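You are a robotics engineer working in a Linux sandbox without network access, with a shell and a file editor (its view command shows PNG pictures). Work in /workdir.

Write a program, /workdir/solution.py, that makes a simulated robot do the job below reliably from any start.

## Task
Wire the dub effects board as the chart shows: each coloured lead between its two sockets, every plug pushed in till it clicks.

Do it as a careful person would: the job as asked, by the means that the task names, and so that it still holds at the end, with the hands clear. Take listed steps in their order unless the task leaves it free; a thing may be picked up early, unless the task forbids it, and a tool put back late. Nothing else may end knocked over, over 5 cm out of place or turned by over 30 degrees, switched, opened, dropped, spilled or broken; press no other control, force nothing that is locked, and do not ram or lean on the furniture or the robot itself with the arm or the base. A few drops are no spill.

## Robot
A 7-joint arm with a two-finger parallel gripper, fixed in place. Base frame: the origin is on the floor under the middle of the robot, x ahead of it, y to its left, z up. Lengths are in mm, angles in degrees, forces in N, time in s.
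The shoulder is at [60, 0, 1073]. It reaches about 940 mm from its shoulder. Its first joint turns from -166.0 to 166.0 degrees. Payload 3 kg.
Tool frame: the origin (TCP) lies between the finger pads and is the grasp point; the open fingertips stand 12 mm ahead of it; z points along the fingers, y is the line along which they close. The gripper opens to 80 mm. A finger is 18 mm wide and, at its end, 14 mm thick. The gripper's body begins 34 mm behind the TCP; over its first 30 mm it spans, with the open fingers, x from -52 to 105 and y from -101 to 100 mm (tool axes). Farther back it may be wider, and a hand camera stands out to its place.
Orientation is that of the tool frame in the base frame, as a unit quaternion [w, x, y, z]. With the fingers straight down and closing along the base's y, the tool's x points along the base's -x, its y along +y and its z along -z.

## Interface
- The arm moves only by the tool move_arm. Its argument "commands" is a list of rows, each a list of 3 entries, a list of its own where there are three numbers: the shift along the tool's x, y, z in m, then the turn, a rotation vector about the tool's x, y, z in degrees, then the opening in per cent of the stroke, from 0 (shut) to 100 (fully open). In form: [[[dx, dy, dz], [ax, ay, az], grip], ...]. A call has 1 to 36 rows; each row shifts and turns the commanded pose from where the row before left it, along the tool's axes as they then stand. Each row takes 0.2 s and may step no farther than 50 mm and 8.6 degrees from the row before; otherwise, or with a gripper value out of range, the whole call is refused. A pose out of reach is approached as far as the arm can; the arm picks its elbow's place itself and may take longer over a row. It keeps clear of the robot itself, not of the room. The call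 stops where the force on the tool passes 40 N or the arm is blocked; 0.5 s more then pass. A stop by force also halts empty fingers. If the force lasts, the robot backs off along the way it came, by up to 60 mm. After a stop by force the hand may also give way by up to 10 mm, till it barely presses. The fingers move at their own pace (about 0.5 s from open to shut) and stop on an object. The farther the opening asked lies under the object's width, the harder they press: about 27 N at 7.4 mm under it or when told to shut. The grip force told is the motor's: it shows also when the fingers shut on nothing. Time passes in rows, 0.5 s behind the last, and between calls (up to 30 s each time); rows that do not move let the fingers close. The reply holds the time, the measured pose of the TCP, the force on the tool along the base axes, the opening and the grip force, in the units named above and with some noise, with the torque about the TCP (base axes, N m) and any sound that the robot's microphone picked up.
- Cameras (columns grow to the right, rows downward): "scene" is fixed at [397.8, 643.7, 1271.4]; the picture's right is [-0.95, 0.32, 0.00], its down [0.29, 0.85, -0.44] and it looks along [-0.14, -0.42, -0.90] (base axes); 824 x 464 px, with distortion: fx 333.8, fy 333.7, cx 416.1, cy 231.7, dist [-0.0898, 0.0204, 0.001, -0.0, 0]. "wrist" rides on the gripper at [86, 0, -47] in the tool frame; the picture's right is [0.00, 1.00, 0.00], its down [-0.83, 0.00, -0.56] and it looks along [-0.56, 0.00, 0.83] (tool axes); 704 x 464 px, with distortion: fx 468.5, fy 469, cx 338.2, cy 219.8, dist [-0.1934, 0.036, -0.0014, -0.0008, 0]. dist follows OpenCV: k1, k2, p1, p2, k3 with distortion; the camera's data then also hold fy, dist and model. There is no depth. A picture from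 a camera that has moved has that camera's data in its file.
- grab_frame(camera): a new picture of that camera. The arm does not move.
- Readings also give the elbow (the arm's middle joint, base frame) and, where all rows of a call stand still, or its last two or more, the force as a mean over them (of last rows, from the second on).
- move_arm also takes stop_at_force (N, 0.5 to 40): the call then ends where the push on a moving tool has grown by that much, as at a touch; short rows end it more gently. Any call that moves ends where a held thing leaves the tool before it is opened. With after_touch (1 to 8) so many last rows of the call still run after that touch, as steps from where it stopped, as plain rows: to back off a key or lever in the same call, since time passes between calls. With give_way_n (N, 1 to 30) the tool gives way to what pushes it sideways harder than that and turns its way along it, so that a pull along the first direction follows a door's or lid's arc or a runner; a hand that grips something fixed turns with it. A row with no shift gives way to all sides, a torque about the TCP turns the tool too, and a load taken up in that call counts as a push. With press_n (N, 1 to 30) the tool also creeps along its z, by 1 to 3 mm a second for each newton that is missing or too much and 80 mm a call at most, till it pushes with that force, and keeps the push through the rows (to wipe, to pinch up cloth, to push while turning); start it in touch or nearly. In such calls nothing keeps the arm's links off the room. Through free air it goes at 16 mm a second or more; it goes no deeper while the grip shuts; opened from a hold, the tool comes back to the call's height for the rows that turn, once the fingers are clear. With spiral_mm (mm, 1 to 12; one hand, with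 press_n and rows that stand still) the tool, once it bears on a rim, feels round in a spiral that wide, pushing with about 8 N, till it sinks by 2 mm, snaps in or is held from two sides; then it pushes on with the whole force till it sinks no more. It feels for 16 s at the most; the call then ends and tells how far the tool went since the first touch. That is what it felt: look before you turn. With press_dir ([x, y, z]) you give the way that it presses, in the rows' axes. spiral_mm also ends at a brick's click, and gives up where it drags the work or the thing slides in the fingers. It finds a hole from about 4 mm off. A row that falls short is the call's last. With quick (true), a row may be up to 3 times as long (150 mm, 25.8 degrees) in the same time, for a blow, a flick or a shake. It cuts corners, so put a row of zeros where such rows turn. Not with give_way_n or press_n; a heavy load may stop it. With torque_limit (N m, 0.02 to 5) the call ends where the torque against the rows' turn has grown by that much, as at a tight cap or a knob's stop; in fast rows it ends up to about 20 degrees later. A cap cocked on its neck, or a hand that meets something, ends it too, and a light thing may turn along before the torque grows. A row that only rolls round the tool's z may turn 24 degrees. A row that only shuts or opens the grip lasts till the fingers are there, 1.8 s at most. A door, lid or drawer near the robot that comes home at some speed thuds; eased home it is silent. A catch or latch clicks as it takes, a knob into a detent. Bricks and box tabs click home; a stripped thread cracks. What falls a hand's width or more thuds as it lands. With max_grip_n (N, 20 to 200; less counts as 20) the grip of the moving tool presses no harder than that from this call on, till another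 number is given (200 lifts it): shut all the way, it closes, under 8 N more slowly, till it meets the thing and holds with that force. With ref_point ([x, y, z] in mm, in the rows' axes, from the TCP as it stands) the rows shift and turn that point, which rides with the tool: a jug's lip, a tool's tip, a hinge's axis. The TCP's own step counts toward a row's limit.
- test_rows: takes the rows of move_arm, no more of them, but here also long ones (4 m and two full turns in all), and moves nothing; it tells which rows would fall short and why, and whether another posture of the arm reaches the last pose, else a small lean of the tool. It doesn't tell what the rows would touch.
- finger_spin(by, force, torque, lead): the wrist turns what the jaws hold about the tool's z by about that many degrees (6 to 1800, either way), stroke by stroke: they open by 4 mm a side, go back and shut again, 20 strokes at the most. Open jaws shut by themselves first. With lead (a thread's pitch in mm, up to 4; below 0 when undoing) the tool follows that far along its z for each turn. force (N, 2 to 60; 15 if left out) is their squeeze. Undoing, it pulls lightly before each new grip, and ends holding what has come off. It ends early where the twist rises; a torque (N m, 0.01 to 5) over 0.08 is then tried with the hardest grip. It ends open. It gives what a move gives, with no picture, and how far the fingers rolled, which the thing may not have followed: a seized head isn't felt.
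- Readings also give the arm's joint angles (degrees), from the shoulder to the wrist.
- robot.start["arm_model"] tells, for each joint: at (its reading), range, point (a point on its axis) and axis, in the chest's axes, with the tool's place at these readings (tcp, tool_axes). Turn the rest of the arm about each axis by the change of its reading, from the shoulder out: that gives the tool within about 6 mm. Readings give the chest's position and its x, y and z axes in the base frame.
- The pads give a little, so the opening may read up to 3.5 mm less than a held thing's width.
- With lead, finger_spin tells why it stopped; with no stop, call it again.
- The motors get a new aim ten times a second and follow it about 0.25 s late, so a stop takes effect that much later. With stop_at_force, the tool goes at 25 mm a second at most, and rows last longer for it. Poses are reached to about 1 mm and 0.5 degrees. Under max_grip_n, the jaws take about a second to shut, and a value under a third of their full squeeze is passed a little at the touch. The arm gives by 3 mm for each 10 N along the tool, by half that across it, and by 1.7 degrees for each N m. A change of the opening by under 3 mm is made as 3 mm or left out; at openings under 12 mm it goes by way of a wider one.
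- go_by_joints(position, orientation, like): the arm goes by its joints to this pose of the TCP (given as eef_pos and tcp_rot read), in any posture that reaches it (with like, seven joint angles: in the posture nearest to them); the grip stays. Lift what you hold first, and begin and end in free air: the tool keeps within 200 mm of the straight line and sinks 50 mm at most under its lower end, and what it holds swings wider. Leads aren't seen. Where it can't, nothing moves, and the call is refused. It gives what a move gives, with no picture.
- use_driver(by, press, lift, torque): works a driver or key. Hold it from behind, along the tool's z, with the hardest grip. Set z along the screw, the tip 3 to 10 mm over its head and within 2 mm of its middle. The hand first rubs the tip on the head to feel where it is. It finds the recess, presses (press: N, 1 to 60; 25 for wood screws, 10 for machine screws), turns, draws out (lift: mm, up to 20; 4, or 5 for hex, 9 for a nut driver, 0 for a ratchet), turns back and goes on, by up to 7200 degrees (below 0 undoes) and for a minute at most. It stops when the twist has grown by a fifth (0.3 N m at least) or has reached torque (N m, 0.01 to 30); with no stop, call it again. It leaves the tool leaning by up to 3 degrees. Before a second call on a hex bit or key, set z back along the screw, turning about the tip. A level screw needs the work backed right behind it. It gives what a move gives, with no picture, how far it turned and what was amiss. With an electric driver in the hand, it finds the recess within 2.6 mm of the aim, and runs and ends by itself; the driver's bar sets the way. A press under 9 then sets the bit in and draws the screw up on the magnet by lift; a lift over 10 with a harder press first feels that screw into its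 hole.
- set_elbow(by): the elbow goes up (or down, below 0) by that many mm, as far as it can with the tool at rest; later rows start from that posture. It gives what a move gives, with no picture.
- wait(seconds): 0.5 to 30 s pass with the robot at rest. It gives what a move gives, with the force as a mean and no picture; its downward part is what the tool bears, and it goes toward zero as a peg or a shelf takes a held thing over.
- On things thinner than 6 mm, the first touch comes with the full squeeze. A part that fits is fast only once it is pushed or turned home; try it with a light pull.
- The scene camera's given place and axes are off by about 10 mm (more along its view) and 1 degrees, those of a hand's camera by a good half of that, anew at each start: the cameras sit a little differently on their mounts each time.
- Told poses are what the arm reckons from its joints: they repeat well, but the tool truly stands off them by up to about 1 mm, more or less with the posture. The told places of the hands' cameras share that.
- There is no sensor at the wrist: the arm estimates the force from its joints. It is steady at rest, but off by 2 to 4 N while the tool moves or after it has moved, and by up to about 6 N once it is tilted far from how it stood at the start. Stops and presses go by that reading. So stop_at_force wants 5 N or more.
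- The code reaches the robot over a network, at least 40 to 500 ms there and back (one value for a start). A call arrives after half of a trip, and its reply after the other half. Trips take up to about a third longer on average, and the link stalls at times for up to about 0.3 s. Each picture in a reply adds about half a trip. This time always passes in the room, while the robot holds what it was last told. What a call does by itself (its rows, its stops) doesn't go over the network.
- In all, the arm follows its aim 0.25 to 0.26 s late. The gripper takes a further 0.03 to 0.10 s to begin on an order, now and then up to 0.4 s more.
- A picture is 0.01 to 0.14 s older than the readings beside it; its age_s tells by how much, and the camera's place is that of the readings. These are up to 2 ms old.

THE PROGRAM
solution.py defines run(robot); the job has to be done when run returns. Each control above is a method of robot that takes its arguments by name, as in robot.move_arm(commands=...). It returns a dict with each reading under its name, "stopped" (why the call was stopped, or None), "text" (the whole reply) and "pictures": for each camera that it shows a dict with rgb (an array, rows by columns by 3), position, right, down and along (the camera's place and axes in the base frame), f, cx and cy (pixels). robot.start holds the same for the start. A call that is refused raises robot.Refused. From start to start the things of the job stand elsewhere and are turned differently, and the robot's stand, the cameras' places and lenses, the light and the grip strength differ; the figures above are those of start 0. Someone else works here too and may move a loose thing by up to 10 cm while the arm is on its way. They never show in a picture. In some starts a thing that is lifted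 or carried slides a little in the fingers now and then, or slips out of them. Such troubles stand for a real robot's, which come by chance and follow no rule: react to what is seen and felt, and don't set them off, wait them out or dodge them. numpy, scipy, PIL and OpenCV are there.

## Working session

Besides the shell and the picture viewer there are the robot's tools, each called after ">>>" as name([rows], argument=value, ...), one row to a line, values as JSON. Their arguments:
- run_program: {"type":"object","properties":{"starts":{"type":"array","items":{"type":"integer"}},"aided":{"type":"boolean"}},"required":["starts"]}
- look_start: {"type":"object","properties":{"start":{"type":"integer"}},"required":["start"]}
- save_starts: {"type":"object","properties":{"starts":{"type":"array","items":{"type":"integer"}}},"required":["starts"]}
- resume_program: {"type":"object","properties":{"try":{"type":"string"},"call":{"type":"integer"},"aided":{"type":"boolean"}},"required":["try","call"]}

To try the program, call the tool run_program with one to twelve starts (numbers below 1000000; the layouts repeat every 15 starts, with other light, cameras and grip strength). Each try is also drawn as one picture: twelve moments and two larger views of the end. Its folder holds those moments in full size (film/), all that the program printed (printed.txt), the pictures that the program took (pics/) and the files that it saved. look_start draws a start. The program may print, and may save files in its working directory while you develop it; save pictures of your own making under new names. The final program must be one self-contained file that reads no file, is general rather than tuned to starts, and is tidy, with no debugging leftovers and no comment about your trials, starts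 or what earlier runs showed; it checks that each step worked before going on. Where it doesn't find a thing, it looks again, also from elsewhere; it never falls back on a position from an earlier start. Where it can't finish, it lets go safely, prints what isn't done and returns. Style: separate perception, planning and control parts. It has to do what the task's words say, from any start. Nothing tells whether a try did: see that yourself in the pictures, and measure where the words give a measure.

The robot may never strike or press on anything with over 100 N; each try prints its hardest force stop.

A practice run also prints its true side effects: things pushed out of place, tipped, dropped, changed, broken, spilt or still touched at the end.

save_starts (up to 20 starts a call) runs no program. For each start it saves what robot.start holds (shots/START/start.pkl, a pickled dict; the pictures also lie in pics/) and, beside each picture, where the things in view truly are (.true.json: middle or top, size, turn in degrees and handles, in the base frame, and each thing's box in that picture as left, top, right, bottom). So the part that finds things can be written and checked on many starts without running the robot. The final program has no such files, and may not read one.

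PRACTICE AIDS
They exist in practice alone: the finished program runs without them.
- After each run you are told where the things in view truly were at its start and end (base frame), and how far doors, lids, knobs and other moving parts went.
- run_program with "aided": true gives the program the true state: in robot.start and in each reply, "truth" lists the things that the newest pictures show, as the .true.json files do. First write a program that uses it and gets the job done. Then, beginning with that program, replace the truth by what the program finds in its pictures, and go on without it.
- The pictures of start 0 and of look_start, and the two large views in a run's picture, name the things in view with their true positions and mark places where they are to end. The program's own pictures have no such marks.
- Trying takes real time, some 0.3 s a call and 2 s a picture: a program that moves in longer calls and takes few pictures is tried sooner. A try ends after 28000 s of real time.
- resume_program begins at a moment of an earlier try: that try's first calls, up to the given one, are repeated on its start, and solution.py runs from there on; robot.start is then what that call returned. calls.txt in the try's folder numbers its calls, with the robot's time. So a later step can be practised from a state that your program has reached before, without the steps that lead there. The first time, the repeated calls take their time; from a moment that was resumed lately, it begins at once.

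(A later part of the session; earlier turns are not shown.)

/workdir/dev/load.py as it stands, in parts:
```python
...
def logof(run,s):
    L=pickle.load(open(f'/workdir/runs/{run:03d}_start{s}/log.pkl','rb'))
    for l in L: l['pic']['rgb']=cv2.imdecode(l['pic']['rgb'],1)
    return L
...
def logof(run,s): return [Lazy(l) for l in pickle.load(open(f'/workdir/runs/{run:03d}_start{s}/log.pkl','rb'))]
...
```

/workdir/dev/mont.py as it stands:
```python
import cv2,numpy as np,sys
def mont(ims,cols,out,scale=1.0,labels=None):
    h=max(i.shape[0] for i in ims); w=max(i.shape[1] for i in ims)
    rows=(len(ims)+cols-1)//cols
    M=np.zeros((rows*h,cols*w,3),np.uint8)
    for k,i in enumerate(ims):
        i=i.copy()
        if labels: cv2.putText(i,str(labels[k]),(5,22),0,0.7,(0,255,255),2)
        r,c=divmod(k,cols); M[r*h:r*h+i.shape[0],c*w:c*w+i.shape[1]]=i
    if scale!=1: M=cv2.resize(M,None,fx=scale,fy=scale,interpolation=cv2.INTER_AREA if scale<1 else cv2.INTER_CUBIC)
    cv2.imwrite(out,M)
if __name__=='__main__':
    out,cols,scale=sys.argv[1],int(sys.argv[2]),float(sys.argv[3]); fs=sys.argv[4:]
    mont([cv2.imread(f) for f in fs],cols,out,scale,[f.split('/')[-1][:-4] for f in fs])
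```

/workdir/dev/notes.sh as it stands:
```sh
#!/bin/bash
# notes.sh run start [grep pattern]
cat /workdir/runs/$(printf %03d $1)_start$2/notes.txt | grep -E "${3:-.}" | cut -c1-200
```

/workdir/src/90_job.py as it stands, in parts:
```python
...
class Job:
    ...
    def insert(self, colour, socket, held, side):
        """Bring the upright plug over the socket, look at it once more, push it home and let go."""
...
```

```bash
cd /workdir && dev/notes.sh 14 3 | grep -v -E "snap|lay_out|feed_pin|swing_upright t|recover" | cut -c1-170 | grep -v -E "plug_again" | head -115
```

```text
[11] find_board [439.5585094463829, 326.31621204729964, 769.0365093967895] -45.1929504478225 [-0.41320173845904984, -7.7937534225127125, -6.3229883415240895, -0.000377973
[19] find_leads red(-229,45,-32) yellow(376,-84,-32) green(-492,-34,-32) white(-336,-33,-32) blue(241,23,-32)
[23] look_round red (-229,45,-32) ['(-270,38,-32)h-92d-0s0.99', '(-230,37,-31)h-91d-2s0.99'] T:(-271,39,-32)t90 (-230,37,-32)t90
[31] pick open29 cost0.0 yaw-92 dz1.6 t46 at(-230,49,12) F(1,1,0) gap13.8 q(58,34,6,119,-7,27,26)
[34] held_plug sw90 reach51.9 grip(0.0,5.1) tip[51.9 -0.3  5.2] sc0.98 n2 T:sw90 reach50.8 grip(-0.0,4.2) tip[50.8  0.4  4. ]
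[36] held_plug sw90 reach51.9 grip(0.0,5.0) tip[51.9 -0.2  5.1] sc1.05 n3 T:sw90 reach51.5 grip(-0.0,4.3) tip[51.5  0.4  4. ]
[43] held_plug sw6 reach52.4 grip(-5.7,6.3) tip[-0.6 -0.6 58.4] sc1.21 n2 T:sw6 reach50.4 grip(-5.2,6.3) tip[ 0.3 -0.4 56.4]
[50] held_plug sw7 reach52.2 grip(-5.8,6.4) tip[ 0.6 -0.5 58.2] sc1.12 n2 T:sw7 reach49.6 grip(-5.0,6.3) tip[ 0.7 -1.3 55.6]
[63] push_home SAMPLER OUT True t98 at(-112,-1,27) F(1,2,4) gap14.0 q(39,24,13,136,5,20,-89)
[67] height_in_socket SAMPLER OUT 0.5
[71] look_round red (-290,0,345) ['(-307,-62,-31)h-131d9s1.00'] T:(-308,-62,-30)t84 (-118,0,10)t1
[79] pick open22 cost0.5 yaw-130 dz0.3 t129 at(-299,-53,13) F(1,0,-1) gap13.8 q(55,28,18,132,-22,23,86)
[82] held_plug sw82 reach50.9 grip(0.4,3.0) tip[50.8  0.7 10.1] sc1.00 n2 T:sw83 reach50.8 grip(0.4,2.4) tip[50.8  1.5  8.7]
[89] held_plug sw6 reach50.2 grip(-4.1,6.1) tip[ 1.  -0.5 56.1] sc1.35 n2 T:sw5 reach49.2 grip(-4.1,6.1) tip[ 0.3 -1.  55. ]
[93] held_plug sw6 reach50.6 grip(-4.8,6.2) tip[ 0.9 -0.5 56.5] sc1.26 n2 T:sw6 reach49.5 grip(-4.3,6.1) tip[ 0.7 -0.7 55.4]
[106] push_home FILTER IN True t168 at(-61,0,26) F(2,3,1) gap14.0 q(3,30,38,135,-30,24,-69)
[111] height_in_socket FILTER IN 0.5
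[111] wire red ======== t180 at(-61,-1,210) F(0,1,-1) gap24.2 q(37,-1,9,135,10,46,-95)
[115] look_round blue (241,23,-32) ['(241,14,-32)h-90d-1s0.99', '(281,14,-33)h-91d1s0.99'] T:(241,14,-32)t90 (281,14,-32)t90
[123] pick open22 cost0.5 yaw-90 dz1.6 t201 at(280,27,11) F(1,1,0) gap13.8 q(20,38,-6,111,7,31,-36)
[126] held_plug sw89 reach53.1 grip(0.0,5.4) tip[53.2 -0.1  6.1] sc1.14 n2 T:sw90 reach53.1 grip(0.0,3.8) tip[53.1 -0.6  3.9]
[133] held_plug sw5 reach54.0 grip(-6.1,6.3) tip[-1.2 -0.2 60. ] sc1.39 n2 T:sw5 reach52.3 grip(-4.8,6.1) tip[-0.6  0.  58.2]
[140] held_plug sw6 reach54.1 grip(-6.3,6.3) tip[-0.9  0.  60.2] sc1.44 n2 T:sw5 reach51.8 grip(-4.4,6.1) tip[ 0.2  0.7 57.7]
[153] push_home ECHO IN True t247 at(112,0,29) F(1,1,5) gap14.0 q(48,26,-17,133,4,21,74)
[158] height_in_socket ECHO IN 0.5
[162] look_round blue (290,0,345) ['(326,67,-32)h41d-1s1.00'] T:(327,68,-31)t90 (119,1,11)t1
[170] pick open29 cost0.1 yaw43 dz1.9 t278 at(315,58,10) F(0,0,0) gap13.8 q(17,43,-5,100,6,37,-169)
[173] held_plug sw88 reach51.0 grip(-0.0,6.6) tip[50.9 -0.2  8.6] sc1.16 n2 T:sw90 reach52.7 grip(-0.0,5.3) tip[52.7  0.3  5.3]
[181] held_plug sw3 reach56.8 grip(-6.9,6.1) tip[-3.9  0.2 62.8] sc1.16 n2 T:sw3 reach57.8 grip(-9.1,6.2) tip[-5.9  0.9 63.9]
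[185] held_plug sw3 reach57.3 grip(-7.1,6.1) tip[-3.8 -0.  63.3] sc1.18 n2 T:sw4 reach58.1 grip(-8.8,6.3) tip[-4.9  0.1 64.2]
[199] push_home SEND True t324 at(48,80,34) F(1,0,4) gap13.8 q(83,44,-45,116,44,39,54)
[204] height_in_socket SEND 1.0
[204] wire blue ======== t337 at(48,79,210) F(0,1,-1) gap23.9 q(39,12,-2,118,-4,50,85)
[208] look_round white (-336,-33,-32) ['(-335,-41,-31)h-90d-3s1.00', '(-376,-41,-32)h-90d-2s0.98'] T:(-376,-40,-32)t90 (-337,-40,-32)t90
[216] pick open29 cost0.0 yaw-90 dz1.6 t356 at(-336,-29,11) F(2,2,-2) gap13.8 q(63,32,13,124,-16,26,44)
[219] held_plug sw90 reach51.4 grip(0.0,5.8) tip[51.4 -0.4  6. ] sc1.16 n2 T:sw90 reach51.6 grip(0.0,4.5) tip[51.6  0.5  4.6]
[226] held_plug sw5 reach52.5 grip(-5.9,6.2) tip[-1.3 -0.8 58.5] sc1.26 n2 T:sw4 reach50.6 grip(-4.6,6.0) tip[-1.1 -0.5 56.5]
[234] held_plug sw5 reach52.2 grip(-6.0,6.2) tip[-1.2 -0.3 58.2] sc1.06 n2 T:sw6 reach50.6 grip(-4.5,6.2) tip[ 0.9  1.1 56.5]
[247] push_home ECHO OUT True t411 at(153,0,28) F(1,1,5) gap14.0 q(8,27,14,130,-28,24,92)
[251] height_in_socket ECHO OUT None
[255] look_round white (323,0,345) ['(305,35,-28)h-15d11s1.00'] T:(306,36,-30)t81 (158,1,11)t1
[263] pick open29 cost0.0 yaw-18 dz0.4 t440 at(293,39,13) F(0,0,0) gap13.8 q(-7,42,21,106,-25,36,-87)
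[266] held_plug sw107 reach52.0 grip(1.1,9.3) tip[50.7 -1.8 -6.2] sc0.83 n2 T:sw81 reach51.4 grip(0.6,1.7) tip[51.4 -1.1  9.8]
[268] held_plug sw79 reach50.8 grip(0.7,2.0) tip[50.7 -0.9 11.3] sc1.11 n3 T:sw81 reach51.1 grip(0.8,0.8) tip[51.2 -1.2  8.9]
[275] held_plug sw6 reach48.1 grip(-3.1,6.0) tip[ 1.8  0.2 53.9] sc1.38 n2 T:sw5 reach47.1 grip(-2.4,5.9) tip[ 1.8  0.9 52.8]
[279] held_plug sw6 reach47.9 grip(-3.3,6.0) tip[ 1.8 -0.2 53.7] sc1.22 n2 T:sw6 reach47.3 grip(-2.8,6.0) tip[ 2.  -0.2 53.1]
[292] push_home RETURN True t481 at(108,80,24) F(3,1,5) gap14.0 q(42,34,-10,117,-2,28,80)
[296] height_in_socket RETURN 0.0
[296] wire white ======== t491 at(107,79,209) F(0,0,-1) gap24.2 q(43,14,-11,116,-5,50,80)
[300] look_round green (-492,-34,-32) ['(-488,-43,-32)h-64d-1s0.97', '(-452,-26,-32)h-64d-1s0.97'] T:(-489,-43,-32)t90 (-453,-25,-32)t90
[307]    ! move_arm stopped in row 1: the force on the tool passed its limit at 40 N (the   t509 at(-494,-32,-27) F(0,0,0) gap20.0 q(74,49,16,100,-21,34,31)
[307] SETBACK pick_up/pick the fingers don't hold just a plug's barrel t509 at(-494,-32,-27) F(0,0,0) gap20.0 q(74,49,16,100,-21,34,31)
[312] put_down t524 at(-235,9,36) F(0,1,-2) gap44.7 q(62,26,4,127,-5,27,70)
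[317] look_round green (-235,10,-40) ['(-247,-3,-31)h-108d5s0.99', '(-291,24,-31)h-143d-3s0.99'] T:(-248,-5,-31)t85 (-292,26,-31)t90
[325] pick open29 cost0.0 yaw-108 dz0.9 t548 at(-245,7,12) F(0,2,-1) gap13.5 q(62,30,5,126,-6,24,45)
[328] held_plug sw89 reach52.0 grip(0.0,5.3) tip[52.  -0.4  6.4] sc1.07 n2 T:sw85 reach52.5 grip(0.2,3.1) tip[52.5  0.5  7.6]
[335] held_plug sw6 reach53.1 grip(-6.2,6.3) tip[-1.  -0.9 59.1] sc1.25 n2 T:sw5 reach50.9 grip(-4.4,6.1) tip[-0.  -1.1 56.8]
[342] held_plug sw6 reach52.7 grip(-6.4,6.4) tip[-0.7 -0.9 58.8] sc1.24 n2 T:sw6 reach50.6 grip(-5.4,6.3) tip[ 0.3 -0.8 56.6]
[355] push_home CH 2 True t596 at(-51,80,29) F(0,2,4) gap14.0 q(29,32,16,120,-5,29,-88)
[359] height_in_socket CH 2 0.5
[363] look_round green (-290,8,345) ['(-229,99,-33)h-155d6s0.98'] T:(-56,81,11)t1 (-231,99,-30)t81
[371] pick open29 cost0.0 yaw-159 dz0.2 t628 at(-217,103,12) F(1,2,-2) gap13.8 q(54,39,8,108,-9,33,92)
[374] held_plug sw78 reach51.1 grip(0.8,2.0) tip[50.8  0.6 12.3] sc0.96 n2 T:sw81 reach52.1 grip(0.8,0.6) tip[52.2  0.3  8.7]
[376] held_plug sw84 reach51.5 grip(0.2,3.5) tip[51.4  0.5  9.1] sc1.00 n3 T:sw81 reach52.0 grip(0.8,0.8) tip[52.1  0.7  8.9]
[383] held_plug sw4 reach51.1 grip(-5.0,6.0) tip[-1.7 -0.7 57. ] sc1.29 n2 T:sw3 reach48.8 grip(-2.5,5.8) tip[-0.1 -1.  54.6]
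[387] held_plug sw5 reach50.9 grip(-5.0,6.2) tip[-0.4 -1.  56.8] sc1.14 n2 T:sw4 reach48.5 grip(-2.6,5.9) tip[ 0.4 -1.5 54.3]
[403] push_home SIREN OUT True t675 at(69,0,26) F(2,3,3) gap14.0 q(-4,29,32,133,-24,25,-87)
[408] height_in_socket SIREN OUT 1.0
[408] wire green ======== t687 at(68,-2,211) F(0,0,-1) gap24.2 q(10,1,22,132,6,49,-107)
[412] look_round yellow (376,-84,-32) ['(375,-89,-33)h-118d-1s0.99', '(340,-70,-33)h-117d-1s0.99'] T:(339,-70,-32)t90 (374,-89,-32)t90
[419]    ! move_arm stopped in row 1: the force on the tool passed its limit at 40 N (the   t706 at(380,-79,-27) F(-2,1,3) gap21.1 q(-3,40,3,115,-4,25,-13)
[419] SETBACK pick_up/pick the fingers don't hold just a plug's barrel t706 at(380,-79,-27) F(-2,1,3) gap21.1 q(-3,40,3,115,-4,25,-13)
[422]    ! move_arm stopped in row 4: the force on the tool changed by as much as was aske  t716 at(236,-9,27) F(1,0,2) gap13.5 q(4,30,11,124,-10,27,-22)
[424] put_down t719 at(235,-10,87) F(0,1,-1) gap44.7 q(3,22,13,125,-8,34,-23)
[429] look_round yellow (235,-10,-40) ['(284,-20,-32)h-57d-1s0.99', '(249,-28,-32)h-88d1s0.98'] T:(284,-19,-31)t90 (249,-28,-31)t87
[435]    ! move_arm stopped in row 5: the force on the tool changed by as much as was aske  t739 at(251,-10,-13) F(1,0,1) gap38.0 q(4,36,9,122,-14,23,-48)
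[435] SETBACK pick_up/pick something is in the fingers' way t739 at(251,-10,-13) F(1,0,1) gap38.0 q(4,36,9,122,-14,23,-48)
[440] look_round yellow (248,-21,-32) ['(283,-19,-33)h-57d-1s0.98', '(249,-28,-32)h-87d1s0.98'] T:(284,-19,-32)t90 (249,-28,-31)t87
[446]    ! move_arm stopped in row 4: the force on the tool changed by as much as was aske  t764 at(276,-6,-12) F(1,0,1) gap38.2 q(5,37,7,117,-10,26,-33)
[446] SETBACK pick_up/pick something is in the fingers' way t764 at(276,-6,-12) F(1,0,1) gap38.2 q(5,37,7,117,-10,26,-33)
[451] look_round yellow (280,-13,-33) ['(283,-20,-33)h-57d-1s0.98', '(249,-28,-32)h-88d2s0.97'] T:(283,-20,-31)t90 (250,-29,-31)t87
[457]    ! move_arm stopped in row 5: the force on the tool changed by as much as was aske  t788 at(250,-17,-12) F(0,0,0) gap38.0 q(6,35,7,123,-12,22,-49)
[457] SETBACK pick_up/pick something is in the fingers' way t788 at(250,-17,-12) F(0,0,0) gap38.0 q(6,35,7,123,-12,22,-49)
[462] look_round yellow (248,-21,-32) ['(283,-21,-32)h-60d-6s0.99', '(249,-28,-32)h-87d0s0.98'] T:(283,-20,-32)t90 (250,-29,-31)t87
[468]    ! move_arm stopped in row 5: the force on the tool changed by as much as was aske  t813 at(251,-10,-13) F(2,1,3) gap38.7 q(6,36,7,122,-11,23,-50)
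[468] SETBACK pick_up/pick something is in the fingers' way t813 at(251,-10,-13) F(2,1,3) gap38.7 q(6,36,7,122,-11,23,-50)
[473] look_round yellow (249,-21,-32) ['(283,-20,-32)h-57d-1s0.98', '(249,-28,-32)h-87d2s0.98'] T:(283,-20,-32)t90 (250,-29,-31)t87
[479]    ! move_arm stopped in row 5: the force on the tool changed by as much as was aske  t838 at(277,-6,-12) F(-1,2,-1) gap38.0 q(6,37,6,117,-8,26,-35)
[479] SETBACK pick_up/pick something is in the fingers' way t838 at(277,-6,-12) F(-1,2,-1) gap38.0 q(6,37,6,117,-8,26,-35)
[484] look_round yellow (280,-14,-33) ['(283,-21,-31)h-58d-2s0.98', '(249,-29,-31)h-88d2s0.96'] T:(284,-21,-31)t90 (250,-29,-31)t87
[490]    ! move_arm stopped in row 4: the force on the tool changed by as much as was aske  t862 at(250,-19,-12) F(0,1,2) gap38.2 q(7,35,6,123,-10,23,-50)
[490] SETBACK pick_up/pick something is in the fingers' way t862 at(250,-19,-12) F(0,1,2) gap38.2 q(7,35,6,123,-10,23,-50)
[495] look_round yellow (249,-22,-31) ['(283,-21,-32)h-61d-6s0.99', '(249,-28,-32)h-88d1s0.98'] T:(284,-21,-32)t90 (250,-29,-31)t87
[501]    ! move_arm stopped in row 5: the force on the tool changed by as much as was aske  t887 at(251,-10,-13) F(0,0,0) gap38.0 q(8,36,6,121,-10,23,-51)
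[501] SETBACK pick_up/pick something is in the fingers' way t887 at(251,-10,-13) F(0,0,0) gap38.0 q(8,36,6,121,-10,23,-51)
[502] wire yellow ======== t896 at(251,-9,210) F(0,0,0) gap38.0 q(3,9,11,121,-3,49,-56)
[508] height_in_socket SIREN OUT 2.5
[508] height_in_socket ECHO OUT 2.5
[508] inspect 8 {} [] (-56,81,11) (66,0,11) (112,81,10) (158,1,11) (-66,0,10) (-118,0,10) (55,81,10) (118,0,10) (284,-21,-32) (250,-29,-31)
[508] wire red ======== t904 at(-56,-57,220) F(1,1,0) gap80.1 q(-9,-26,59,148,21,42,39)
[508] wire blue ======== t904 at(-56,-57,220) F(1,1,0) gap80.1 q(-9,-26,59,148,21,42,39)
[508] wire white ======== t904 at(-56,-57,220) F(1,1,0) gap80.1 q(-9,-26,59,148,21,42,39)
[508] wire green ======== t904 at(-56,-57,220) F(1,1,0) gap80.1 q(-9,-26,59,148,21,42,39)
[512] look_round yellow (249,-21,-32) ['(284,-20,-34)h-58d-3s0.99', '(249,-28,-33)h-88d3s0.98'] T:(284,-21,-32)t90 (250,-29,-31)t87
[518]    ! move_arm stopped in row 5: the force on the tool changed by as much as was aske  t919 at(251,-14,-13) F(1,-1,1) gap38.2 q(-12,38,23,121,-34,26,-34)
[518] SETBACK pick_up/pick something is in the fingers' way t919 at(251,-14,-13) F(1,-1,1) gap38.2 q(-12,38,23,121,-34,26,-34)
[524] look_round yellow (249,-21,-32) ['(284,-21,-32)h-58d-1s0.99', '(249,-28,-32)h-88d2s0.98'] T:(284,-21,-32)t90 (250,-29,-31)t87
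[530]    ! move_arm stopped in row 4: the force on the tool changed by as much as was aske  t946 at(277,-7,-12) F(1,1,0) gap38.0 q(14,37,-1,118,2,25,-40)
[530] SETBACK pick_up/pick something is in the fingers' way t946 at(277,-7,-12) F(1,1,0) gap38.0 q(14,37,-1,118,2,25,-40)
[535] look_round yellow (280,-15,-32) ['(283,-21,-33)h-58d-1s0.99', '(249,-29,-32)h-87d1s0.99'] T:(284,-21,-31)t90 (249,-29,-31)t87
[541]    ! move_arm stopped in row 5: the force on the tool changed by as much as was aske  t970 at(276,-7,-12) F(1,1,1) gap38.2 q(14,37,-2,118,2,25,-40)
[541] SETBACK pick_up/pick something is in the fingers' way t970 at(276,-7,-12) F(1,1,1) gap38.2 q(14,37,-2,118,2,25,-40)
[546] look_round yellow (280,-15,-33) ['(284,-21,-32)h-57d-2s0.98', '(249,-30,-31)h-87d1s0.96'] T:(284,-21,-31)t90 (250,-30,-31)t87
[552]    ! move_arm stopped in row 5: the force on the tool changed by as much as was aske  t994 at(252,-19,-13) F(1,0,1) gap38.0 q(15,35,-1,123,0,22,-58)
[552] SETBACK pick_up/pick something is in the fingers' way t994 at(252,-19,-13) F(1,0,1) gap38.0 q(15,35,-1,123,0,22,-58)
```

```bash
cd /workdir && cat dev/show.py dev/load.py && python3 - <<'E'
import sys; sys.path.insert(0,'dev')
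from load import *
for r,s,lo,hi in((14,3,425,446),(14,2,220,243),(14,1,160,184)):
    print([(e['call'],e['tag'].split('/')[-1]) for e in logof(r,s) if lo<=e['call']<=hi])
E
```

```text
exec(open('/workdir/dev/load.py').read())
# show.py run start cols scale call call ...   (nearest picture at or after the call)
run,s,cols,scale=int(sys.argv[1]),int(sys.argv[2]),int(sys.argv[3]),float(sys.argv[4]); L=logof(run,s); ims=[];lab=[]
for c in sys.argv[5:]:
    l=min(L,key=lambda l:abs(l['call']-int(c)-0.1)); im=bgr(l['pic']['rgb']); ims.append(np.uint8(255*(im/255)**0.8)); lab.append(f"{l['call']} {l['tag'].split('/')[-1]}")
mont(ims,cols,'/workdir/tmp/a.png',scale,lab)
import glob,pickle,json,sys
sys.path.insert(0,'/workdir/dev')
from mont import mont
for _f in sorted(glob.glob('/workdir/src/*.py')):
    exec(compile(open(_f).read(),_f,'exec'),globals())
np.set_printoptions(precision=2, suppress=True, linewidth=160)
def bgr(x): return np.ascontiguousarray(x[...,::-1])
def loadlog(run):
    L=pickle.load(open(glob.glob(f'/workdir/runs/{run:03d}_*/log.pkl')[0],'rb'))
    for l in L: l['pic']['rgb']=cv2.imdecode(l['pic']['rgb'],1)
    return L
def toolpose(l):
    w,x,y,z=l['state']['tcp_rot']; return Pose(np.array(l['state']['eef_pos']),Rotation.from_quat([x,y,z,w]).as_matrix())
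def logof(run,s):
    L=pickle.load(open(f'/workdir/runs/{run:03d}_start{s}/log.pkl','rb'))
    for l in L: l['pic']['rgb']=cv2.imdecode(l['pic']['rgb'],1)
    return L
def flat_truth(truth,colour):
    """initial plugs: direction away from the lead's centre"""
    lead=[t for t in truth if t['name']==colour+' patch lead']
    out=[]
    for t in truth:
        if t['name']==colour+' plug' and lead:
            c=np.array(t['centre']); a=max((level(t['yaw']+k*90) for k in range(4)),key=lambda a:a@(c-np.array(lead[0]['centre'])))
            out.append(Plug(c+39*a,a))
    return out
S8=(19,20,27,33,7,10,8,2,21,14)
def calof(run,s):
    import re
    t=[l for l in open(f'/workdir/runs/{run:03d}_start{s}/notes.txt') if 'board' in l][0]
    x=[float(k) for k in re.findall(r'-?\d+\.\d+(?:e-?\d+)?',t.replace('float64',''))]
    return Board(x[:3],x[3]),np.array(x[4:10])
class Lazy(dict):
    def __getitem__(s,k):
        v=dict.__getitem__(s,k)
        return dict(v,rgb=cv2.imdecode(v['rgb'],1)) if k=='pic' else v
def logof(run,s): return [Lazy(l) for l in pickle.load(open(f'/workdir/runs/{run:03d}_start{s}/log.pkl','rb'))]
def true_held(l):
    P=toolpose(l); ts=[t for t in l['truth'] if t['name'].endswith('plug')]
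    if not ts: return None,None
    t=min(ts,key=lambda t:np.linalg.norm(np.array(t['centre'])-P.world([0,0,10]))); c=np.array(t['centre'])
    if np.linalg.norm(c-P.at)>40: return None,None
    x=unit(np.cross(P.axes[:,1],-UP)); a=x*sind(t['tilt'])-UP*cosd(t['tilt'])
    return Plug(c+39*a,a).seen_from(P),t['name'].split()[0]
def theta(h): return heading([h.axis[2],h.axis[0]])
def draw(im,v,p,col=(0,0,255),off=(0,0),k=1):
    for q in outline(v,p.tip[None],p.axis[None])[0][0]: cv2.circle(im,tuple(np.int32(np.round((q-off+0.5)*k-0.5))),1,col,-1)
_cal8=None
def camof(run,s,L=None):
    """board, mount, table colour"""
    global _cal8
    L=L or logof(run,s)
    if run==8:
        _cal8=_cal8 or pickle.load(open('/workdir/tmp/cal8.pkl','rb')); at,yaw,m=_cal8[s]; b=Board(at,yaw)
    else: b,m=calof(run,s)
    return b,m,table_colour([View(l['pic'],m) for l in L if l['tag'].endswith('board') and l['cam']=='wrist'][:5],b)
[(427, 'look_round'), (429, 'look_round'), (431, 'pick_up'), (433, 'pick_up'), (438, 'look_round'), (440, 'look_round'), (442, 'pick_up'), (444, 'pick_up')]
[(223, 'look_round'), (225, 'look_round'), (227, 'pick_up'), (229, 'pick_up'), (235, 'look_round'), (237, 'look_round'), (239, 'pick_up'), (241, 'pick_up')]
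[(163, 'look_round'), (165, 'look_round'), (167, 'pick_up'), (169, 'pick_up'), (176, 'look_round'), (178, 'look_round'), (180, 'pick_up'), (182, 'pick_up')]
```

```bash
cd /workdir && python3 dev/show.py 14 3 2 1 429 431 433 444 && cp tmp/a.png tmp/b.png && python3 dev/show.py 14 2 2 1 225 227 229 241 && cp tmp/a.png tmp/c.png && python3 dev/show.py 14 1 2 1 163 165 167 169
```

```text
(no output)
```

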